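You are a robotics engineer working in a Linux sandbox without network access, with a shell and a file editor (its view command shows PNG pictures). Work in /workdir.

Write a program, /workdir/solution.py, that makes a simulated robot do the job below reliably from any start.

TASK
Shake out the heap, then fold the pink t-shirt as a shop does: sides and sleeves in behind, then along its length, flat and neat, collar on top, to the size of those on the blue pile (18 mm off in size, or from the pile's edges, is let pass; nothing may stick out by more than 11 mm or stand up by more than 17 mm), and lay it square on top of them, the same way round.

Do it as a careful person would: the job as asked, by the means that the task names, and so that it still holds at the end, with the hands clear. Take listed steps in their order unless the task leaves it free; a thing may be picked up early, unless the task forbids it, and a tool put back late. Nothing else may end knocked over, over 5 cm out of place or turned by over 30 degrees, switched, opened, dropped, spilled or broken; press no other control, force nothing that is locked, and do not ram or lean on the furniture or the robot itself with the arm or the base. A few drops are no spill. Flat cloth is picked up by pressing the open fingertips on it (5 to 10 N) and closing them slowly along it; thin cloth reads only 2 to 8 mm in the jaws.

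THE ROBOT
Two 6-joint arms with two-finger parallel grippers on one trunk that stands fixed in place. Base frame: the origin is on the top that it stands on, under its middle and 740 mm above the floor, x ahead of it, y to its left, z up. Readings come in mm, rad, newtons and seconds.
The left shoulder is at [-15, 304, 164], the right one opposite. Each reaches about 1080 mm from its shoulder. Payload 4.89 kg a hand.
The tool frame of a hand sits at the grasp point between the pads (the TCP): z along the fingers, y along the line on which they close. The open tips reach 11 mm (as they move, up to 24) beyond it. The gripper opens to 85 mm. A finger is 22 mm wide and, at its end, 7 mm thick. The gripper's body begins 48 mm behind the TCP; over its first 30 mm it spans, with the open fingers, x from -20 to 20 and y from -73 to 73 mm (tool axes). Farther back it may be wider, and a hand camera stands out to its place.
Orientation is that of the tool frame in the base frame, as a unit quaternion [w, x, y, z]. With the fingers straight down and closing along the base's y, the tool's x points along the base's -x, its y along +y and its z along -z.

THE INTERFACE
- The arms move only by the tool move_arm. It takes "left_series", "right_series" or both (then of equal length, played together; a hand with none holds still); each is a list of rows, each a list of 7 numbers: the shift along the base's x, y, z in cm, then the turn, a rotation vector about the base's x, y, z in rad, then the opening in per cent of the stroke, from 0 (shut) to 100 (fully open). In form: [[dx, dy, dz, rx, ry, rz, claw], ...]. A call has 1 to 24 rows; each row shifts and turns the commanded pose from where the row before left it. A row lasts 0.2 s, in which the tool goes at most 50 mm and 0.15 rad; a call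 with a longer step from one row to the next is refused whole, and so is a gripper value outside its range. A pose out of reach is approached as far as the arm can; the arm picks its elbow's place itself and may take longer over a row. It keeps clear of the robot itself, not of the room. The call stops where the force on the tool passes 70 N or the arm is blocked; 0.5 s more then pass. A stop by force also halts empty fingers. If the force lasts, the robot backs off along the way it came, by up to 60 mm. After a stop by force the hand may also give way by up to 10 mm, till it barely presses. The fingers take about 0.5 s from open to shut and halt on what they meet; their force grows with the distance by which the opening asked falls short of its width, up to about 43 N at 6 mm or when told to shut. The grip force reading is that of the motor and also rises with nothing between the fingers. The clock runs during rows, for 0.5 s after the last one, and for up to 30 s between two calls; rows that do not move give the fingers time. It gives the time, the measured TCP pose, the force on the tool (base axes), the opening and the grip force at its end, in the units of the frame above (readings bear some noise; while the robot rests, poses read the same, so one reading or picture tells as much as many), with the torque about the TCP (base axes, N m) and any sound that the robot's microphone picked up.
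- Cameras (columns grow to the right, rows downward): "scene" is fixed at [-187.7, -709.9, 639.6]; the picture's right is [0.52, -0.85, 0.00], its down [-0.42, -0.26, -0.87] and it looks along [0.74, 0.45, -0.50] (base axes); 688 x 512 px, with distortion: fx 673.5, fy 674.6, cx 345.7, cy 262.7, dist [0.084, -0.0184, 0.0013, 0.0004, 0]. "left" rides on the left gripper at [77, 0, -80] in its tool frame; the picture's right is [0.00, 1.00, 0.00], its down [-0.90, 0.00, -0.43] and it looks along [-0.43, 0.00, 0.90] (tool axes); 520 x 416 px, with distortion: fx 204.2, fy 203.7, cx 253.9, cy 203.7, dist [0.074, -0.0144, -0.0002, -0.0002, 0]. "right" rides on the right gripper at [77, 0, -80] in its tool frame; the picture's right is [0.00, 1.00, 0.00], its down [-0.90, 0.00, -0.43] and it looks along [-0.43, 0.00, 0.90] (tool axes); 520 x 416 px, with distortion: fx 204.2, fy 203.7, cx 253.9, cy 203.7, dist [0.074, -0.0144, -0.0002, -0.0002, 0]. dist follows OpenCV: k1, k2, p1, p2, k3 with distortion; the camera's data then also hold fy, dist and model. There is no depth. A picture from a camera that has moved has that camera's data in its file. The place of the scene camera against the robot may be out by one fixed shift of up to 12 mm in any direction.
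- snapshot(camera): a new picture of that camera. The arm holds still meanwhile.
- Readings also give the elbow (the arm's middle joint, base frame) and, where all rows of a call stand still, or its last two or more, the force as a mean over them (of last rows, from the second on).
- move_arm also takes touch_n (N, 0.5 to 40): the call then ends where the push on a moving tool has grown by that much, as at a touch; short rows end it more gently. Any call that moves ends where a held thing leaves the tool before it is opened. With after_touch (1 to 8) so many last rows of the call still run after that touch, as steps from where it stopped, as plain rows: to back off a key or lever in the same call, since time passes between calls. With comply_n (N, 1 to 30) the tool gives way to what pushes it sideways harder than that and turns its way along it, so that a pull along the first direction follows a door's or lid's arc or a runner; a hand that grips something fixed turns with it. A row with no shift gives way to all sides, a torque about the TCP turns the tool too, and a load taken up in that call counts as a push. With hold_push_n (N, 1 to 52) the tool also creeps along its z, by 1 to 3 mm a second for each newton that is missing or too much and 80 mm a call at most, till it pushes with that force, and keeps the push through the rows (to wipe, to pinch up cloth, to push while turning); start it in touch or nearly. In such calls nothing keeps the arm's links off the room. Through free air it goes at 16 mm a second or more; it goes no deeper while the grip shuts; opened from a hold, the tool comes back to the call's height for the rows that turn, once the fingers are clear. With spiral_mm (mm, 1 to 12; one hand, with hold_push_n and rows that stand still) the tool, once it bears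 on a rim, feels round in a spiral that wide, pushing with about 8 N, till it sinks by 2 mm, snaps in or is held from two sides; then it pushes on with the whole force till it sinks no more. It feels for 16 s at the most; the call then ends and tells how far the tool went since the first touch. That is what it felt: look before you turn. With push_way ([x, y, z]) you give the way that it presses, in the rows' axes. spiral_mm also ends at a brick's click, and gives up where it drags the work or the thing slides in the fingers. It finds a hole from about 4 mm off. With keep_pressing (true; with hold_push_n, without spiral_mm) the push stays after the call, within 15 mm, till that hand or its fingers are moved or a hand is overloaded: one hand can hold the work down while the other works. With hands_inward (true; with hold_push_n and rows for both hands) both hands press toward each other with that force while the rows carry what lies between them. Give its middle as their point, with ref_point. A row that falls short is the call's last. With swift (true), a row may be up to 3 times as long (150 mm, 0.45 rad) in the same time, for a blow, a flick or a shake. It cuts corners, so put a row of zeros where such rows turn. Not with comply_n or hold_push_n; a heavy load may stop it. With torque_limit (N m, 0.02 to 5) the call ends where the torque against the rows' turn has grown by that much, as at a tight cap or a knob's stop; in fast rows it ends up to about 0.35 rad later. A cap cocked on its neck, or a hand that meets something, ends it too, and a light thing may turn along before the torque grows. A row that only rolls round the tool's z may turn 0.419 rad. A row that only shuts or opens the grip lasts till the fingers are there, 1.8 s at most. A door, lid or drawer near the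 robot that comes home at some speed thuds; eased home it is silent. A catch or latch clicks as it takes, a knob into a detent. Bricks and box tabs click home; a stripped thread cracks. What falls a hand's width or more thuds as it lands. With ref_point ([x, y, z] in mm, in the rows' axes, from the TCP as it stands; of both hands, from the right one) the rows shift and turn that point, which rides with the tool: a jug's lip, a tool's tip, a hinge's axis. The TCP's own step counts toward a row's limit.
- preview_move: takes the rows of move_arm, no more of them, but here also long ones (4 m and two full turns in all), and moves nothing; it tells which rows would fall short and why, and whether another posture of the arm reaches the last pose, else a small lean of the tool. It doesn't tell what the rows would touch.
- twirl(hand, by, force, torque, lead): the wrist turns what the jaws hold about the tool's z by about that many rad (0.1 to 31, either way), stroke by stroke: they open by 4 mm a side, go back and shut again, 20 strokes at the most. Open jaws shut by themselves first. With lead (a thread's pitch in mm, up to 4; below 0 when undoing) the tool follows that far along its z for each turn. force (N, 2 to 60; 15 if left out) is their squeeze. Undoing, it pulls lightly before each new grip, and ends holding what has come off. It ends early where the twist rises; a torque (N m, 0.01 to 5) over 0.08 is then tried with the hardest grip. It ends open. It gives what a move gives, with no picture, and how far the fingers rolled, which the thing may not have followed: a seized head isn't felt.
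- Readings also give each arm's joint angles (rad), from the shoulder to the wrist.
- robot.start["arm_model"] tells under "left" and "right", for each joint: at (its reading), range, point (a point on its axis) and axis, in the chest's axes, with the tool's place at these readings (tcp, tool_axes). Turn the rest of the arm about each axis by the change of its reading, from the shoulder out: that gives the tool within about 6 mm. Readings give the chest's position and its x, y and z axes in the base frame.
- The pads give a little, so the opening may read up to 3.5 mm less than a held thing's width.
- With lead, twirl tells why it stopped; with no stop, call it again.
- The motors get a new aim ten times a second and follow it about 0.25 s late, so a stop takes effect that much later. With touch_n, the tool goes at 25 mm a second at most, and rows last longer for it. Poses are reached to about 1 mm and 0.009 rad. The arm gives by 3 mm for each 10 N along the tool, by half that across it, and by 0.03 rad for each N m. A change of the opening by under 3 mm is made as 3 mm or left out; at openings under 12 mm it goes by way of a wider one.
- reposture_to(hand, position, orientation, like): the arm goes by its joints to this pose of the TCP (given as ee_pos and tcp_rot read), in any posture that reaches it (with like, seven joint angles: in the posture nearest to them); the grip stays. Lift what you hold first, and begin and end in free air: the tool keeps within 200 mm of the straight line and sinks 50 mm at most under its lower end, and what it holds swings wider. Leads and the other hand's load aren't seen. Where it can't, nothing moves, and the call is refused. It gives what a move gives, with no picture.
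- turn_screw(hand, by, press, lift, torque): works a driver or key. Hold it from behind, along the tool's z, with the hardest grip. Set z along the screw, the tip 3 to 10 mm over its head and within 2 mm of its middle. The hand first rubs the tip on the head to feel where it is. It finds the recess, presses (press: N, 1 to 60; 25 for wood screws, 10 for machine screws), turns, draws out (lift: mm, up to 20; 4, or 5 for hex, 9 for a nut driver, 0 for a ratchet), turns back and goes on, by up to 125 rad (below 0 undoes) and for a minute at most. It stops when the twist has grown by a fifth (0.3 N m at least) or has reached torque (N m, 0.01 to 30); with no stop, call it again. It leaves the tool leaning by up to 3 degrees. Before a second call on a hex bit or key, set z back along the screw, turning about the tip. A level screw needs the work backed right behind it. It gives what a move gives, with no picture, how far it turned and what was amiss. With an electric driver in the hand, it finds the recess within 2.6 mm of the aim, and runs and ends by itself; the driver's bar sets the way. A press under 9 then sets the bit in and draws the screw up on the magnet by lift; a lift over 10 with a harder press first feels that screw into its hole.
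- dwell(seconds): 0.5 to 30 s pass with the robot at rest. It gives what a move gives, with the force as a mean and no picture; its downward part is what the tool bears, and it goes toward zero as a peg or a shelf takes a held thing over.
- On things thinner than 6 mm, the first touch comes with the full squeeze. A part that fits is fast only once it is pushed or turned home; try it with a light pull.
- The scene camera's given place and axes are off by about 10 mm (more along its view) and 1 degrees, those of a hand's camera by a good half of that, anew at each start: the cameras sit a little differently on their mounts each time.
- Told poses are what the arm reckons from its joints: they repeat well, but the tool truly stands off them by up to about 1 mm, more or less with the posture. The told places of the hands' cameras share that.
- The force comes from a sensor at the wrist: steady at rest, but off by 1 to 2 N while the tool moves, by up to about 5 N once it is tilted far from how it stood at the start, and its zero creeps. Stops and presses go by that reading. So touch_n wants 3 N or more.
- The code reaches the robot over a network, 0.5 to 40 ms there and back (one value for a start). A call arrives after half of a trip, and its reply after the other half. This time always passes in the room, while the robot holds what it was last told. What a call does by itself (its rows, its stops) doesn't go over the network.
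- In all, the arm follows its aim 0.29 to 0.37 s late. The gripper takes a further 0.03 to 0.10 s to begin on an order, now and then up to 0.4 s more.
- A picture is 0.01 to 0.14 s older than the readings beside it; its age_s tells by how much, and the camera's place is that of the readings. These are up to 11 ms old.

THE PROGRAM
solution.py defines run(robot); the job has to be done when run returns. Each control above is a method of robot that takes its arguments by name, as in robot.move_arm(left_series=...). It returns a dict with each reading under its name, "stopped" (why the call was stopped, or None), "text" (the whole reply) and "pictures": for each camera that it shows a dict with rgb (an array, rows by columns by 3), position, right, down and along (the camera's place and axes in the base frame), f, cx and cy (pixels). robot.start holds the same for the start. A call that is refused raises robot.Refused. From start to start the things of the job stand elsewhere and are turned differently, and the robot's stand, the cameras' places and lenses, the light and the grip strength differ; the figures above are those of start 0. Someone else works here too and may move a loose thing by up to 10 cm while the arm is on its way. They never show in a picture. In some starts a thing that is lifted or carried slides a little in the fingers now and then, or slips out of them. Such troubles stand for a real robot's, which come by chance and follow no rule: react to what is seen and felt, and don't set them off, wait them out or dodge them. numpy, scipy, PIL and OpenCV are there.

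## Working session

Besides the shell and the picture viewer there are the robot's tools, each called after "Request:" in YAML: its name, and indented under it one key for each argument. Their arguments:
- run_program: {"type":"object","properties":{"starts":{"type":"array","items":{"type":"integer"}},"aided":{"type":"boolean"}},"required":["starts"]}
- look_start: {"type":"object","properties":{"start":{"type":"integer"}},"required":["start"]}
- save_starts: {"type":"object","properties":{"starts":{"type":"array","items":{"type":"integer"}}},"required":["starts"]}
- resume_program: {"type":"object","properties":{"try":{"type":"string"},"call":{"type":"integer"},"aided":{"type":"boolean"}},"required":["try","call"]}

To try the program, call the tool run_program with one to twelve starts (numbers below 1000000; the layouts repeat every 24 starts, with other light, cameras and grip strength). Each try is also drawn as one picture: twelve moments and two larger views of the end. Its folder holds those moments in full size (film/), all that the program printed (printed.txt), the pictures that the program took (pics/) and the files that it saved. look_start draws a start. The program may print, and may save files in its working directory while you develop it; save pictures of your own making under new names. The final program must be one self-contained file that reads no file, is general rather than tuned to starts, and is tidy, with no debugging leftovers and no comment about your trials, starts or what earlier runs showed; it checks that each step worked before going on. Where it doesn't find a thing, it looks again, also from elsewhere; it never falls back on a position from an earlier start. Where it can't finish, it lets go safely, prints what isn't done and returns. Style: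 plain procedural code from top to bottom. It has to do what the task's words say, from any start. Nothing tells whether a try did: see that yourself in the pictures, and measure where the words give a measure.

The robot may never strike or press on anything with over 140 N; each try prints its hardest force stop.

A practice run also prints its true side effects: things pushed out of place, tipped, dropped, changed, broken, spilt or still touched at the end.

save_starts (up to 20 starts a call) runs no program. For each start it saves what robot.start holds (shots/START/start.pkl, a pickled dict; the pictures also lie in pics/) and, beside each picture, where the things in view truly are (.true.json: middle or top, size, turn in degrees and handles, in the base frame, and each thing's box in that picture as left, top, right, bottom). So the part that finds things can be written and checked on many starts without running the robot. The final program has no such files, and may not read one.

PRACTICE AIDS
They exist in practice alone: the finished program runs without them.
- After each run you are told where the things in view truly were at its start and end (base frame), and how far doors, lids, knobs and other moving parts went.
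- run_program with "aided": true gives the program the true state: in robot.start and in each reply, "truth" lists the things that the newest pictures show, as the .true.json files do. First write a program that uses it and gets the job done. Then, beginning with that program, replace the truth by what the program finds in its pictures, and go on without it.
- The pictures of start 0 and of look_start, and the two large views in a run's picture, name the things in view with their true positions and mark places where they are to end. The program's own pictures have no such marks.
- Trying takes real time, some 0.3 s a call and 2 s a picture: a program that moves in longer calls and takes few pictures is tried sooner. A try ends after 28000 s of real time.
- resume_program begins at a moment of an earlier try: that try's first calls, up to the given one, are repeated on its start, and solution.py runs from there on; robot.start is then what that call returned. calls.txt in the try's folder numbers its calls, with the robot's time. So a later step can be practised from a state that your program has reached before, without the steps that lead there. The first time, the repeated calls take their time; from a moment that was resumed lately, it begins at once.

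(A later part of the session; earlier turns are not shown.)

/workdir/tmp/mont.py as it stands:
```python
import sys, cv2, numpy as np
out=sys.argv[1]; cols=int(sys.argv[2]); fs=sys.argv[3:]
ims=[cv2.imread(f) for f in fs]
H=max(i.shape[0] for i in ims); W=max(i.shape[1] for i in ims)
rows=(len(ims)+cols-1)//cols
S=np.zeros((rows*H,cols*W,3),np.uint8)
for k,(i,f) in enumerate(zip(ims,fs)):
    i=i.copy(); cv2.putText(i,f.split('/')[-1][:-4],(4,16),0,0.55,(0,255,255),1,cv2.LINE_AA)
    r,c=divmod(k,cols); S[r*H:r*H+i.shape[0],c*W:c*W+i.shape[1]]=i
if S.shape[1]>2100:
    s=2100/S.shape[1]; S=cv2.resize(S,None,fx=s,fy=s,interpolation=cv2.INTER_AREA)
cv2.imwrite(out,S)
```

Request:
run_program:
  starts: [0,1,2,3,5,6,9,11,14,16,18,22]
  aided: true

```text
start 0: the program ran to its end; ended at 271 s after 144 calls; force stops 0; side effects: none; picture: runs/035_start0/film.png
truly, at the start (base frame, mm): pink t-shirt middle [429.0, -371.0, 35.0], its own corners (two of the hem, then the upper outer ends) [[349.0, -359.0, 2.0], [426.0, -348.0, 1.0], [435.0, -471.0, 1.0], [376.0, -292.0, 3.0]], the middle of its top edge [516.0, -432.0, 2.0], 17% lying open
truly, at the end (base frame, mm): pink t-shirt middle [186.0, 170.0, 52.0], its own corners (two of the hem, then the upper outer ends) [[280.0, 261.0, 62.0], [309.0, 137.0, 55.0], [168.0, 209.0, 63.0], [140.0, 187.0, 46.0]], the middle of its top edge [290.0, 182.0, 47.0], 30% lying open; folded blue t-shirt middle [217.0, 167.0, 31.0], turned -82.0 degrees; folded blue t-shirt middle [211.0, 197.0, 10.0], turned -80.0 degrees
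9 pile (array([199.4, 181. ]), array([1. , 0.2]), np.float64(1.0), array([ 0.1,  0. , -0. , -0. ], dtype=float32))
91 fit 0.83 collar side 0.96
101.4 ["stopped in row 10 (right hand): the force on the tool changed by as much as was asked; the commanded pose now lies on the row's line, as far along as "]
101 span 455.1
111 fit 0.78 collar side 0.98
111   bow 2 corner [-30.2 273. ] sleeve [331.5 376.6] collar [469.4 105.7]
  ring 0.182 True
123 span 460.0
132 fit 0.82 collar side 0.97
132   bow 1 corner [-17.4 269.8] sleeve [354.8 364. ] collar [470.3  95.6]
  ring 0.05 False
   top 25.0
148 strip [492.6 215.2] [-107.6 -105.4 -104.  -104.6 -105.4 -105.8 -105.7 -105.9 -106.5] [214.4 213.  210.2 209.2 207.6 207.7 206.5 207.9 206.8]
152 hem tilt 0
185 pile (array([199.8, 180.9]), array([1. , 0.2]), np.float64(1.0), array([ 0.1,  0. , -0. ,  0. ], dtype=float32))
   top 42.0
185 packet [249.3 222.1] 0.89
185 short -5
185 pats 9
203 pile (array([199.7, 181. ]), array([1. , 0.2]), np.float64(1.0), array([ 0.1,  0. , -0. , -0. ], dtype=float32))
   top 33.0
203 packet [250.3 229.1] 0.88
203 hang 188 sides [-107.8  112.6]
212   beyond left [60, 0, 0, 0]
212   beyond right [828, 663, 180, 0]
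219 pile (array([199.7, 181. ]), array([1. , 0.2]), np.float64(1.0), array([ 0.1,  0. , -0. , -0. ], dtype=float32))
   top 32.0
219 packet [243.  226.3] 0.93
219 hang 195 sides [-111.5  113.1]
233   beyond left [0, 0, 0, 0]
233   beyond right [0, 0, 0, 0]
240 lay leans 0.3
   top 80.0
253 result low [ 6.1 -7.5] high [7.  2.7] size [244.5 225.1] angle 0.8 out 4.4
253 pats 8
   top 77.0
269 result low [ -0.6 -15. ] high [ 1.4 -5.5] size [246.  224.4] angle -0.7 out 3.3
269 UNDONE None
Done.

start 1: the program ran to its end; ended at 251 s after 130 calls; force stops 1, the hardest at 70 N; side effects: none; picture: runs/035_start1/film.png
truly, at the start (base frame, mm): pink t-shirt middle [393.0, -245.0, 35.0], its own corners (two of the hem, then the upper outer ends) [[313.0, -244.0, 2.0], [388.0, -223.0, 1.0], [414.0, -343.0, 1.0], [330.0, -175.0, 3.0]], the middle of its top edge [488.0, -294.0, 2.0], 17% lying open
truly, at the end (base frame, mm): pink t-shirt middle [178.0, 199.0, 62.0], its own corners (two of the hem, then the upper outer ends) [[305.0, 263.0, 55.0], [276.0, 145.0, 58.0], [148.0, 196.0, 79.0], [169.0, 217.0, 54.0]], the middle of its top edge [227.0, 183.0, 63.0], 27% lying open; folded blue t-shirt middle [205.0, 218.0, 31.0], turned -105.0 degrees; folded blue t-shirt middle [215.0, 218.0, 10.0], turned -108.0 degrees
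9 pile (array([204.4, 219.4]), array([ 1. , -0.3]), np.float64(1.0), array([ 0.1,  0. , -0. , -0. ], dtype=float32))
76 fit 0.78 collar side 0.98
91.3 ["stopped in row 10 (right hand): the force on the tool changed by as much as was asked; the commanded pose now lies on the row's line, as far along as "]
91 span 458.4
101 fit 0.92 collar side 0.98
101   bow 1 corner [-21.3 272.7] sleeve [341.2 380.7] collar [473.3 104.9]
  ring 0.133 True
117.9 ["stopped in row 10 (right hand): the force on the tool changed by as much as was asked; the commanded pose now lies on the row's line, as far along as "]
118 span 458.6
127 fit 0.82 collar side 0.97
127   bow 2 corner [-10.3 268.8] sleeve [350.2 360.2] collar [475.5  93.9]
  ring 0.025 False
   top 25.0
143 strip [491.  217.2] [-107.4 -108.2 -108.2 -108.6 -107.9 -107.  -105.  -103.4 -103.1] [214.7 216.4 216.  212.9 211.1 208.6 204.3 202.6 204. ]
146 hem tilt 0
179 pile (array([204. , 218.9]), array([ 1. , -0.3]), np.float64(1.0), array([ 0.1, -0. , -0. , -0. ], dtype=float32))
   top 38.0
179 packet [249.  222.9] 0.91
179 short 4
186 pats 9
193.3 ['stopped in row 4 (right hand): the held thing left the tool; the commanded pose is now the measured one']
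204 pile (array([204.2, 218.7]), array([ 1. , -0.3]), np.float64(1.0), array([ 0.1, -0. , -0. , -0. ], dtype=float32))
   top 37.0
204 packet [252.4 217.9] 0.91
204 hang 192 sides [-107.2  108.1]
210.8 ['stopped in row 5 (left hand): the force on the tool passed its limit at 70 N (the readings are from after the stop); the commanded pose is now the mea']
212   beyond left [2, 0, 0, 0]
212   beyond right [736, 515, 102, 0]
219 pile (array([204.2, 218.7]), array([ 1. , -0.3]), np.float64(1.0), array([ 0.1, -0. ,  0. , -0. ], dtype=float32))
   top 30.0
219 packet [243.  221.1] 0.94
219 hang 199 sides [-109.9  109.9]
228   beyond left [0, 0, 0, 0]
228   beyond right [0, 0, 0, 0]
233 lay leans 0.0
   top 106.0
246 result low [-23.7 -22.1] high [-3.   6.4] size [272.3 234.3] angle 11.1 out 28.8
246 UNDONE laying it on the pile
Not done: laying it on the pile failed.

start 2: the program ran to its end; ended at 183 s after 74 calls; force stops 0; side effects: none; picture: runs/035_start2/film.png
truly, at the start (base frame, mm): pink t-shirt middle [400.0, -235.0, 35.0], its own corners (two of the hem, then the upper outer ends) [[319.0, -240.0, 2.0], [392.0, -213.0, 1.0], [428.0, -331.0, 1.0], [331.0, -170.0, 3.0]], the middle of its top edge [498.0, -275.0, 2.0], 17% lying open; folded blue t-shirt middle [196.0, 188.0, 31.0], turned -110.0 degrees; folded blue t-shirt middle [206.0, 190.0, 10.0], turned -112.0 degrees
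truly, at the end (base frame, mm): pink t-shirt middle [298.0, -228.0, 6.0], its own corners (two of the hem, then the upper outer ends) [[302.0, 31.0, 16.0], [332.0, 33.0, 3.0], [477.0, -331.0, 3.0], [453.0, -333.0, 13.0]], the middle of its top edge [253.0, -452.0, 18.0], 52% lying open; folded blue t-shirt middle [196.0, 188.0, 31.0], turned -110.0 degrees; folded blue t-shirt middle [206.0, 190.0, 10.0], turned -112.0 degrees
9 pile (array([193.9, 186.8]), array([ 0.9, -0.4]), np.float64(1.0), array([ 0.1,  0. , -0. , -0. ], dtype=float32))
93 fit 0.4 collar side -0.98
93 UNDONE shaking out the shirt
179 fit 0.8 collar side -0.99
179 UNDONE shaking out the shirt
Not done: shaking out the shirt failed.

start 3: the program ran to its end; ended at 163 s after 73 calls; force stops 0; side effects: none; picture: runs/035_start3/film.png
truly, at the start (base frame, mm): pink t-shirt middle [364.0, -376.0, 35.0], its own corners (two of the hem, then the upper outer ends) [[287.0, -352.0, 2.0], [365.0, -353.0, 1.0], [355.0, -476.0, 1.0], [324.0, -290.0, 3.0]], the middle of its top edge [441.0, -450.0, 2.0], 17% lying open
truly, at the end (base frame, mm): pink t-shirt middle [288.0, -190.0, 6.0], its own corners (two of the hem, then the upper outer ends) [[410.0, -424.0, 14.0], [322.0, -440.0, 10.0], [309.0, -52.0, 7.0], [232.0, -94.0, 15.0]], the middle of its top edge [227.0, 23.0, 2.0], 57% lying open
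9 pile (array([123.8, 181.6]), array([ 1., -0.]), np.float64(1.0), array([ 0.1,  0. , -0. , -0. ], dtype=float32))
90 fit 0.98 collar side 0.98
105 span 460.0
114 fit 0.75 collar side 0.98
114   bow 2 corner [-26.5 273.1] sleeve [339.2 376.5] collar [470.1 107.8]
  ring 0.19 True
130 span 460.0
139 fit 0.8 collar side 0.98
139   bow 2 corner [-23.8 266.3] sleeve [342.3 368.5] collar [472.  100.3]
  ring 0.033 False
   top 32.0
154 strip [499.8 223.6] [-111.2 -110.8 -111.4 -110.6 -110.3 -110.8 -110.1 -109.8 -111.8] [219.4 221.3 223.2 220.8 218.8 217.8 216.  215.  216.5]
158 hem tilt 0
159.9 ['left hand out of reach, approached as far as the arm can: row 4 (row 4: joint 3 at its end (1 is at the shoulder); short by 5.0 mm and 0.0 rad)']
160 UNDONE folding it along its length
161.4 ['left hand out of reach, approached as far as the arm can: row 4 (row 4: joint 3 at its end (1 is at the shoulder); short by 24.0 mm and 0.0 rad)']
Not done: folding it along its length failed.
162.8 ['right hand out of reach, approached as far as the arm can: row 3 (row 3: the arm would meet the other arm; short by 66.0 mm and 0.175 rad)']

start 5: the program ran to its end; ended at 286 s after 146 calls; force stops 0; side effects: none; picture: runs/035_start5/film.png
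truly, at the start (base frame, mm): pink t-shirt middle [312.0, -327.0, 35.0], its own corners (two of the hem, then the upper outer ends) [[233.0, -312.0, 2.0], [311.0, -304.0, 1.0], [315.0, -427.0, 1.0], [262.0, -246.0, 3.0]], the middle of its top edge [397.0, -391.0, 2.0], 17% lying open
truly, at the end (base frame, mm): pink t-shirt middle [125.0, 181.0, 61.0], its own corners (two of the hem, then the upper outer ends) [[259.0, 266.0, 52.0], [251.0, 142.0, 63.0], [104.0, 175.0, 90.0], [98.0, 179.0, 53.0]], the middle of its top edge [207.0, 181.0, 54.0], 28% lying open; folded blue t-shirt middle [150.0, 204.0, 31.0], turned -87.0 degrees; folded blue t-shirt middle [160.0, 210.0, 10.0], turned -89.0 degrees
9 pile (array([149.9, 202.6]), array([1., 0.]), np.float64(1.0), array([ 0.1, -0. , -0. , -0. ], dtype=float32))
83 fit 0.88 collar side 0.97
98.4 ["stopped in row 10 (right hand): the force on the tool changed by as much as was asked; the commanded pose now lies on the row's line, as far along as "]
98 span 456.9
107 fit 0.89 collar side 0.98
107   bow 1 corner [-24.8 281. ] sleeve [337.8 380.6] collar [472.  110.2]
  ring 0.176 True
125 span 460.0
134 fit 0.74 collar side 0.97
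134   bow 1 corner [-14.5 269.4] sleeve [346.4 351.3] collar [473.9  96.5]
  ring 0.043 False
   top 27.0
149 strip [494.3 213.6] [-106.7 -106.6 -106.  -105.8 -106.2 -106.6 -106.4 -106.3 -106.2] [208.2 211.1 212.1 212.5 212.5 212.1 211.6 213.  211.6]
152 hem tilt 0
184 pile (array([149.5, 202.7]), array([1., 0.]), np.float64(1.0), array([ 0.1, -0. , -0. ,  0. ], dtype=float32))
   top 42.0
184 packet [249.9 219.2] 0.91
184 short 2
196 pats 9
204.1 ['stopped in row 4 (right hand): the held thing left the tool; the commanded pose is now the measured one']
215 pile (array([149.7, 202.6]), array([1., 0.]), np.float64(1.0), array([ 0.1, -0. , -0. , -0. ], dtype=float32))
   top 32.0
215 packet [250.2 224. ] 0.91
215 hang 189 sides [-112.   111.4]
229   beyond left [0, 0, 0, 0]
229   beyond right [2029, 1484, 830, 238]
236 pile (array([149.3, 202.8]), array([1., 0.]), np.float64(1.0), array([ 0.1, -0. , -0. , -0. ], dtype=float32))
   top 31.0
236 packet [245.3 225. ] 0.93
236 hang 195 sides [-112.5  111.2]
246   beyond left [38, 0, 0, 0]
246   beyond right [1502, 1180, 705, 253]
253 pile (array([149.7, 202.4]), array([1., 0.]), np.float64(1.0), array([ 0.1, -0. , -0. , -0. ], dtype=float32))
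   top 31.0
253 packet [242.8 224.6] 0.94
253 hang 197 sides [-111.1  111.3]
262   beyond left [81, 0, 0, 0]
262   beyond right [228, 0, 0, 0]
268 lay leans 0.6
   top 110.0
281 result low [-40.4 -11.9] high [ 4.9 -6.5] size [287.1 217. ] angle 2.1 out 29.9
281 UNDONE laying it on the pile
Not done: laying it on the pile failed.

start 6: the program ran to its end; ended at 245 s after 133 calls; force stops 0; side effects: none; picture: runs/035_start6/film.png
truly, at the start (base frame, mm): pink t-shirt middle [405.0, -296.0, 35.0], its own corners (two of the hem, then the upper outer ends) [[330.0, -324.0, 2.0], [392.0, -277.0, 1.0], [460.0, -380.0, 1.0], [320.0, -254.0, 3.0]], the middle of its top edge [511.0, -307.0, 2.0], 17% lying open
truly, at the end (base frame, mm): pink t-shirt middle [283.0, -90.0, 11.0], its own corners (two of the hem, then the upper outer ends) [[335.0, 42.0, 2.0], [209.0, 6.0, 4.0], [337.0, -43.0, 14.0], [241.0, -83.0, 9.0]], the middle of its top edge [221.0, -26.0, 4.0], 28% lying open; folded blue t-shirt middle [219.0, 204.0, 31.0], turned -61.0 degrees; folded blue t-shirt middle [225.0, 212.0, 10.0], turned -63.0 degrees
9 pile (array([216.3, 202.9]), array([0.9, 0.5]), np.float64(1.0), array([ 0.1,  0. , -0. ,  0. ], dtype=float32))
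78 fit 0.95 collar side 0.98
93.6 ["stopped in row 10 (right hand): the force on the tool changed by as much as was asked; the commanded pose now lies on the row's line, as far along as "]
94 span 455.29999999999995
103 fit 0.97 collar side 0.98
103   bow 1 corner [-19.4 274.6] sleeve [337.6 379.8] collar [470.4 109.8]
  ring 0.128 True
120 span 460.0
130 fit 0.82 collar side 0.97
130   bow 1 corner [-16.7 262.7] sleeve [344.6 359.1] collar [473.5  92.7]
  ring 0.028 False
   top 25.0
146 strip [494.3 213.7] [-106.4 -106.2 -105.8 -105.8 -105.9 -105.5 -106.  -106.6 -106.3] [211.1 212.2 212.7 211.6 210.7 208.1 209.1 209.1 209.2]
148 hem tilt -0.08
176 pile (array([217. , 202.8]), array([0.9, 0.5]), np.float64(1.0), array([0.1, 0. , 0. , 0. ], dtype=float32))
   top 43.0
176 packet [251.4 216.6] 0.92
176 short -10
176 pats 9
194 pile (array([216.9, 202.7]), array([0.9, 0.5]), np.float64(1.0), array([ 0.1,  0. , -0. ,  0. ], dtype=float32))
   top 35.0
194 packet [250.3 225.8] 0.9
194 hang 193 sides [-108.3  112.9]
204   beyond left [1101, 581, 6, 0]
204   beyond right [585, 585, 313, 7]
211 pile (array([216.9, 202.9]), array([0.9, 0.5]), np.float64(1.0), array([ 0.1,  0. , -0. , -0. ], dtype=float32))
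   top 33.0
211 packet [245.  224.6] 0.92
211 hang 200 sides [-112.3  112.3]
220   beyond left [4173, 3614, 2818, 1886]
220   beyond right [1474, 1410, 1152, 646]
227 pile (array([216.8, 202.6]), array([0.9, 0.5]), np.float64(1.0), array([ 0.1, -0. ,  0. ,  0. ], dtype=float32))
   top 33.0
227 packet [243.1 223.2] 0.93
227 hang 196 sides [-111.1  109.2]
236   beyond left [4427, 3811, 2967, 2001]
236   beyond right [1588, 1588, 1330, 791]
240 UNDONE picking up the folded shirt
Not done: picking up the folded shirt failed.

start 9: the program ran to its end; ended at 236 s after 130 calls; force stops 0; side effects: none; picture: runs/035_start9/film.png
truly, at the start (base frame, mm): pink t-shirt middle [299.0, -353.0, 35.0], its own corners (two of the hem, then the upper outer ends) [[220.0, -335.0, 2.0], [298.0, -330.0, 1.0], [297.0, -453.0, 1.0], [252.0, -271.0, 3.0]], the middle of its top edge [380.0, -421.0, 2.0], 18% lying open
truly, at the end (base frame, mm): pink t-shirt middle [352.0, -117.0, 29.0], its own corners (two of the hem, then the upper outer ends) [[319.0, -53.0, 67.0], [353.0, -152.0, 81.0], [344.0, -84.0, 12.0], [377.0, -124.0, 26.0]], the middle of its top edge [332.0, -111.0, 64.0], 17% lying open; folded blue t-shirt middle [98.0, 199.0, 31.0], turned -77.0 degrees; folded blue t-shirt middle [108.0, 211.0, 10.0], turned -80.0 degrees
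9 pile (array([ 96.6, 198.6]), array([1. , 0.2]), np.float64(0.94), array([ 0.1, -0. , -0. , -0. ], dtype=float32))
86 fit 0.86 collar side 0.92
97.3 ["stopped in row 10 (right hand): the force on the tool changed by as much as was asked; the commanded pose now lies on the row's line, as far along as "]
97 span 455.9
106 fit 0.97 collar side 0.98
106   bow 3 corner [-20.6 271.3] sleeve [335.9 371. ] collar [475.  101.4]
  ring 0.167 True
118.9 ["stopped in row 10 (right hand): the force on the tool changed by as much as was asked; the commanded pose now lies on the row's line, as far along as "]
119 span 456.5
128 fit 0.78 collar side 0.97
128   bow 1 corner [-18.8 265.2] sleeve [337.3 350. ] collar [472.8  98.7]
  ring 0.031 False
   top 37.0
143 strip [494.6 212.3] [-105.5 -105.7 -106.  -105.7 -105.5 -105.3 -104.5 -105.7 -106. ] [207.7 209.2 212.1 210.5 209.1 206.3 203.8 204.7 203.3]
146 hem tilt 0
173 pile (array([ 96.8, 198.4]), array([1. , 0.2]), np.float64(0.96), array([ 0.1, -0. , -0. , -0. ], dtype=float32))
   top 44.0
173 packet [253.3 216.9] 0.89
173 short -6
173 pats 9
177.3 ['stopped in row 17 (right hand): the held thing left the tool; the commanded pose is now the measured one']
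189.4 ['stopped in row 3 (right hand): the held thing left the tool; the commanded pose is now the measured one']
192 pile (array([ 97. , 198.2]), array([1. , 0.2]), np.float64(0.96), array([ 0.1, -0. , -0. ,  0. ], dtype=float32))
   top 35.0
192 packet [254. 215.] 0.91
192 hang 195 sides [-100.   105.2]
202   beyond left [0, 0, 0, 0]
202   beyond right [938, 596, 119, 0]
209 pile (array([ 96.6, 198.3]), array([1. , 0.2]), np.float64(0.96), array([ 0.1, -0. , -0. ,  0. ], dtype=float32))
   top 32.0
209 packet [245.7 216.8] 0.93
209 hang 200 sides [-107.3  104.3]
218   beyond left [0, 0, 0, 0]
218   beyond right [0, 0, 0, 0]
225 lay leans 0.75
228.8 ["left hand out of reach, approached as far as the arm can: row 17 (row 17: the arm would meet the robot's body; short by 7.0 mm and 0.0 rad)"]
229 UNDONE laying it on the pile
Not done: laying it on the pile failed.

start 11: the program ran to its end; ended at 260 s after 134 calls; force stops 0; side effects: none; picture: runs/035_start11/film.png
truly, at the start (base frame, mm): pink t-shirt middle [415.0, -355.0, 35.0], its own corners (two of the hem, then the upper outer ends) [[340.0, -383.0, 2.0], [402.0, -336.0, 1.0], [470.0, -439.0, 1.0], [330.0, -312.0, 3.0]], the middle of its top edge [521.0, -366.0, 2.0], 18% lying open
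truly, at the end (base frame, mm): pink t-shirt middle [278.0, -101.0, 11.0], its own corners (two of the hem, then the upper outer ends) [[318.0, 15.0, 2.0], [207.0, 4.0, 3.0], [329.0, -67.0, 14.0], [228.0, -97.0, 10.0]], the middle of its top edge [228.0, -14.0, 2.0], 28% lying open; folded blue t-shirt middle [185.0, 197.0, 31.0], turned -110.0 degrees; folded blue t-shirt middle [195.0, 199.0, 10.0], turned -113.0 degrees
11 pile (array([183.8, 196.6]), array([ 0.9, -0.4]), np.float64(1.0), array([ 0.1, -0. ,  0. , -0. ], dtype=float32))
90 fit 0.78 collar side 1.0
100.5 ["stopped in row 10 (right hand): the force on the tool changed by as much as was asked; the commanded pose now lies on the row's line, as far along as "]
100 span 452.6
110 fit 0.8 collar side 0.98
110   bow 3 corner [-19.4 277.1] sleeve [339.7 383.3] collar [473.1 115.3]
  ring 0.076 True
123 span 460.0
132 fit 0.8 collar side 0.97
132   bow 1 corner [-13.2 270.5] sleeve [343.5 361.2] collar [474.3  98.3]
  ring 0.033 False
   top 27.0
150 strip [494.9 215.3] [-104.8 -105.6 -106.1 -107.4 -107.3 -106.7 -104.6 -104.4 -102.8] [203.4 209.6 211.7 215.1 215.  213.  210.7 209.2 206.7]
154 hem tilt -0.08
182 pile (array([183.9, 196.3]), array([ 0.9, -0.4]), np.float64(1.0), array([ 0.1,  0. , -0. , -0. ], dtype=float32))
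   top 37.0
182 packet [247.  214.5] 0.94
182 short -37
182 pats 9
189.6 ['stopped in row 5 (right hand): the held thing left the tool; the commanded pose is now the measured one']
201 pile (array([183.8, 196.5]), array([ 0.9, -0.4]), np.float64(1.0), array([ 0.1,  0. , -0. , -0. ], dtype=float32))
   top 31.0
201 packet [246.4 216.8] 0.93
201 hang 194 sides [-108.4  108.4]
214   beyond left [5603, 4947, 4098, 2998]
214   beyond right [736, 656, 656, 469]
221 pile (array([184.1, 196.3]), array([ 0.9, -0.4]), np.float64(1.0), array([ 0.1,  0. , -0. , -0. ], dtype=float32))
   top 32.0
221 packet [248.4 222.2] 0.91
221 hang 197 sides [-111.1  106.7]
230   beyond left [5333, 4656, 3819, 2742]
230   beyond right [968, 725, 714, 484]
237 pile (array([183.9, 196.9]), array([ 0.9, -0.4]), np.float64(1.0), array([ 0.1,  0. ,  0. , -0. ], dtype=float32))
   top 31.0
237 packet [249.9 223.7] 0.9
237 hang 193 sides [-111.4  107.5]
251   beyond left [4808, 4172, 3404, 2399]
251   beyond right [1150, 867, 845, 571]
255 UNDONE picking up the folded shirt
Not done: picking up the folded shirt failed.

start 14: the program ran to its end; ended at 287 s after 145 calls; force stops 0; side effects: none; picture: runs/035_start14/film.png
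truly, at the start (base frame, mm): pink t-shirt middle [416.0, -316.0, 35.0], its own corners (two of the hem, then the upper outer ends) [[335.0, -315.0, 2.0], [410.0, -294.0, 1.0], [436.0, -414.0, 1.0], [352.0, -246.0, 3.0]], the middle of its top edge [510.0, -365.0, 2.0], 17% lying open; folded blue t-shirt middle [212.0, 79.0, 31.0], turned -80.0 degrees; folded blue t-shirt middle [223.0, 92.0, 10.0], turned -82.0 degrees
truly, at the end (base frame, mm): pink t-shirt middle [202.0, 77.0, 51.0], its own corners (two of the hem, then the upper outer ends) [[304.0, 160.0, 56.0], [331.0, 59.0, 53.0], [203.0, 123.0, 54.0], [212.0, 57.0, 46.0]], the middle of its top edge [311.0, 99.0, 49.0], 29% lying open; folded blue t-shirt middle [212.0, 79.0, 31.0], turned -80.0 degrees; folded blue t-shirt middle [223.0, 92.0, 10.0], turned -82.0 degrees
9 pile (array([211.8,  77.9]), array([1. , 0.2]), np.float64(1.0), array([ 0.1,  0. , -0. ,  0. ], dtype=float32))
88 fit 0.83 collar side 0.82
102.2 ["stopped in row 5 (right hand): the force on the tool changed by as much as was asked; the commanded pose now lies on the row's line, as far along as t"]
102 span 421.0
112 fit 0.91 collar side 0.99
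112   bow 2 corner [-22.3 248.6] sleeve [297.9 360.9] collar [461.1 120.7]
127 span 460.0
136 fit 0.95 collar side 0.98
136   bow 2 corner [-13.5 268.7] sleeve [337.6 365.6] collar [468.7 103. ]
  ring -0.007 True
155 span 460.0
165 fit 0.82 collar side 0.97
165   bow 1 corner [ -9.1 280.2] sleeve [343.  364.2] collar [467.3  98.5]
  ring 0.013 False
   top 35.0
181 strip [494.  223.6] [-111.3 -111.6 -110.5 -111.  -110.8 -110.2 -109.7 -111.5 -110.6] [219.  222.3 222.3 221.7 221.5 221.2 221.5 223.3 221.5]
183 hem tilt -0.24
210 pile (array([212.2,  77.7]), array([1. , 0.1]), np.float64(1.0), array([ 0.1,  0. , -0. ,  0. ], dtype=float32))
   top 49.0
210 packet [251.  226.5] 0.91
210 short 44
218 pats 9
230.3 ['stopped in row 4 (right hand): the held thing left the tool; the commanded pose is now the measured one']
236 pile (array([211.7,  78.5]), array([1. , 0.2]), np.float64(1.0), array([ 0.1,  0. , -0. , -0. ], dtype=float32))
   top 39.0
236 packet [251.1 227.4] 0.92
236 hang 194 sides [-112.1  113.5]
245   beyond left [68, 0, 0, 0]
245   beyond right [16, 16, 0, 0]
251 lay leans 0.0
   top 82.0
263 result low [ 3.2 -8.8] high [-2.5 11.8] size [237.4 235.3] angle -1.4 out 5.0
263 pats 12
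   top 74.0
284 result low [-0.4 -9. ] high [-2.9  6.4] size [241.5 230.2] angle -0.2 out 1.8
284 UNDONE None
Done.

start 16: the program ran to its end; ended at 164 s after 74 calls; force stops 0; side effects: none; picture: runs/035_start16/film.png
truly, at the start (base frame, mm): pink t-shirt middle [261.0, -343.0, 35.0], its own corners (two of the hem, then the upper outer ends) [[185.0, -317.0, 2.0], [263.0, -320.0, 1.0], [249.0, -443.0, 1.0], [224.0, -257.0, 3.0]], the middle of its top edge [335.0, -420.0, 2.0], 17% lying open
truly, at the end (base frame, mm): pink t-shirt middle [293.0, -195.0, 7.0], its own corners (two of the hem, then the upper outer ends) [[91.0, 40.0, 2.0], [425.0, 58.0, 12.0], [514.0, -315.0, 7.0], [310.0, -281.0, 4.0]], the middle of its top edge [251.0, -401.0, 2.0], 75% lying open; folded blue t-shirt middle [73.0, 204.0, 31.0], turned -81.0 degrees; folded blue t-shirt middle [85.0, 216.0, 10.0], turned -83.0 degrees
9 pile (array([ 76.5, 204.2]), array([1. , 0.1]), np.float64(0.99), array([ 0.1, -0. ,  0. , -0. ], dtype=float32))
86 fit 0.49 collar side 0.9
86 UNDONE shaking out the shirt
160 fit 0.86 collar side -1.0
160 UNDONE shaking out the shirt
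Not done: shaking out the shirt failed.

start 18: the program ran to its end; ended at 262 s after 128 calls; force stops 0; side effects: none; picture: runs/035_start18/film.png
truly, at the start (base frame, mm): pink t-shirt middle [379.0, -356.0, 35.0], its own corners (two of the hem, then the upper outer ends) [[299.0, -367.0, 2.0], [370.0, -335.0, 1.0], [414.0, -450.0, 1.0], [306.0, -296.0, 3.0]], the middle of its top edge [480.0, -390.0, 2.0], 17% lying open; folded blue t-shirt middle [216.0, 155.0, 31.0], turned -72.0 degrees; folded blue t-shirt middle [225.0, 169.0, 10.0], turned -74.0 degrees
truly, at the end (base frame, mm): pink t-shirt middle [195.0, 127.0, 61.0], its own corners (two of the hem, then the upper outer ends) [[284.0, 250.0, 59.0], [335.0, 168.0, 56.0], [180.0, 111.0, 93.0], [156.0, 156.0, 48.0]], the middle of its top edge [259.0, 145.0, 58.0], 28% lying open; folded blue t-shirt middle [216.0, 155.0, 31.0], turned -72.0 degrees; folded blue t-shirt middle [225.0, 169.0, 10.0], turned -74.0 degrees
9 pile (array([215. , 154.5]), array([1. , 0.3]), np.float64(1.0), array([ 0.1, -0. , -0. , -0. ], dtype=float32))
84 fit 0.94 collar side 0.99
99.3 ["stopped in row 10 (right hand): the force on the tool changed by as much as was asked; the commanded pose now lies on the row's line, as far along as "]
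99 span 451.7
109 fit 0.77 collar side 0.98
109   bow 2 corner [-26.9 282.2] sleeve [339.4 392. ] collar [469.7 117.3]
  ring 0.059 True
127.2 ["stopped in row 10 (right hand): the force on the tool changed by as much as was asked; the commanded pose now lies on the row's line, as far along as "]
127 span 459.5
137 fit 0.82 collar side 0.97
137   bow 1 corner [-11. 267.] sleeve [343.4 358.5] collar [474.2  95.9]
  ring 0.011 False
   top 24.0
153 strip [494.8 212.3] [-106.1 -104.2 -103.6 -105.5 -105.6 -106.1 -104.8 -105.7 -105.6] [209.8 210.2 208.8 210.8 211.5 209.9 205.3 206.  206.5]
156 hem tilt -0.16
188 pile (array([215.2, 154.9]), array([1. , 0.3]), np.float64(1.0), array([ 0.1,  0. , -0. ,  0. ], dtype=float32))
   top 36.0
188 packet [252.6 221.4] 0.9
188 short -11
188 pats 9
206 pile (array([215. , 154.9]), array([1. , 0.3]), np.float64(1.0), array([ 0.1,  0. , -0. ,  0. ], dtype=float32))
   top 27.0
206 packet [254.7 220. ] 0.91
206 hang 194 sides [-107.4  107.2]
216   beyond left [3, 0, 0, 0]
216   beyond right [863, 674, 365, 0]
223 pile (array([215.5, 154.8]), array([1. , 0.3]), np.float64(1.0), array([ 0.1,  0. , -0. , -0. ], dtype=float32))
   top 27.0
223 packet [248.4 219.9] 0.93
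223 hang 198 sides [-109.9  108. ]
237   beyond left [6, 0, 0, 0]
237   beyond right [0, 0, 0, 0]
244 lay leans 0.0
   top 124.0
257 result low [-34.3 -16. ] high [2.  3.4] size [280.6 216.7] angle 6.4 out 14.0
257 UNDONE laying it on the pile
Not done: laying it on the pile failed.

start 22: the program ran to its end; ended at 240 s after 133 calls; force stops 1, the hardest at 70 N; side effects: none; picture: runs/035_start22/film.png
truly, at the start (base frame, mm): pink t-shirt middle [318.0, -286.0, 35.0], its own corners (two of the hem, then the upper outer ends) [[238.0, -272.0, 2.0], [316.0, -263.0, 1.0], [323.0, -386.0, 1.0], [266.0, -206.0, 3.0]], the middle of its top edge [404.0, -348.0, 2.0], 17% lying open
truly, at the end (base frame, mm): pink t-shirt middle [206.0, -56.0, 11.0], its own corners (two of the hem, then the upper outer ends) [[254.0, 77.0, 7.0], [153.0, 62.0, 18.0], [271.0, -29.0, 13.0], [151.0, -47.0, 10.0]], the middle of its top edge [160.0, 37.0, 2.0], 27% lying open; folded blue t-shirt middle [94.0, 201.0, 31.0], turned -86.0 degrees; folded blue t-shirt middle [105.0, 210.0, 10.0], turned -90.0 degrees
8 pile (array([ 97. , 202.3]), array([1., 0.]), np.float64(1.0), array([ 0.1, -0. , -0. ,  0. ], dtype=float32))
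75 fit 0.86 collar side 0.92
86.8 ["stopped in row 10 (right hand): the force on the tool changed by as much as was asked; the commanded pose now lies on the row's line, as far along as "]
87 span 456.5
96 fit 0.97 collar side 0.98
96   bow 2 corner [-14.2 273.2] sleeve [339.6 367.7] collar [477.   94.7]
  ring 0.121 True
108 span 460.0
117 fit 0.77 collar side 0.97
117   bow 2 corner [-18.6 264.9] sleeve [356.2 348.8] collar [472.  91.]
  ring 0.047 False
   top 27.0
132 strip [498.2 203.8] [ -95.8  -98.6 -101.5 -101.8 -101.3 -100.7  -99.6  -99.1  -99.4] [191.7 199.9 203.3 203.3 202.8 202.4 201.4 200.9 199.9]
136 hem tilt 0
165 pile (array([ 95.5, 202. ]), array([1., 0.]), np.float64(0.93), array([ 0.1,  0. , -0. , -0. ], dtype=float32))
   top 45.0
165 packet [246.5 210.1] 0.9
165 short -1
165 pats 9
171.9 ['stopped in row 5 (right hand): the held thing left the tool; the commanded pose is now the measured one']
183 pile (array([ 95.7, 202.2]), array([1., 0.]), np.float64(0.93), array([ 0.1,  0. , -0. , -0. ], dtype=float32))
   top 37.0
183 packet [247.3 208.6] 0.92
183 hang 200 sides [-103.   102.1]
196   beyond left [4468, 3560, 2395, 1413]
196   beyond right [1951, 1686, 1585, 1056]
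204 pile (array([ 95., 202.]), array([1., 0.]), np.float64(0.93), array([ 0.1,  0. , -0. , -0. ], dtype=float32))
   top 35.0
204 packet [246.9 212.4] 0.91
204 hang 203 sides [-105.5   98.8]
217   beyond left [3050, 2130, 1038, 282]
217   beyond right [1539, 1193, 974, 329]
224 pile (array([ 95.3, 202.2]), array([1., 0.]), np.float64(0.93), array([ 0.1,  0. , -0. , -0. ], dtype=float32))
   top 36.0
224 packet [247.8 214.7] 0.9
224 hang 202 sides [-106.2   99.4]
230.0 ['stopped in row 4 (left hand): the force on the tool passed its limit at 70 N (the readings are from after the stop); the commanded pose is now the mea']
232   beyond left [3171, 2455, 1376, 464]
232   beyond right [1469, 1104, 1002, 459]
235 UNDONE picking up the folded shirt
Not done: picking up the folded shirt failed.
```

```bash
cd /workdir; python3 tmp/mont.py tmp/m.png 5 $(for s in 0 1 5 6 9 11 14 18 22; do ls runs/035_start$s/c*_packet.png | sed -n 2p; done) $(ls runs/035_start{0,1,5,14,18}/c*_result.png); python3 tmp/mont.py tmp/m2.png 3 runs/035_start{0,1,5,6,9,11,14,18,22}/s*_hang.png; ls runs/035_start{0,1,5,6,9,11,14,18,22}/s*_hang.png
```

```text
runs/035_start0/s24_hang.png
runs/035_start0/s28_hang.png
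runs/035_start1/s24_hang.png
runs/035_start1/s28_hang.png
runs/035_start11/s24_hang.png
runs/035_start11/s28_hang.png
runs/035_start11/s32_hang.png
runs/035_start14/s25_hang.png
runs/035_start18/s24_hang.png
runs/035_start18/s28_hang.png
runs/035_start22/s24_hang.png
runs/035_start22/s28_hang.png
runs/035_start22/s32_hang.png
runs/035_start5/s24_hang.png
runs/035_start5/s28_hang.png
runs/035_start5/s32_hang.png
runs/035_start6/s24_hang.png
runs/035_start6/s28_hang.png
runs/035_start6/s32_hang.png
runs/035_start9/s24_hang.png
runs/035_start9/s28_hang.png
```

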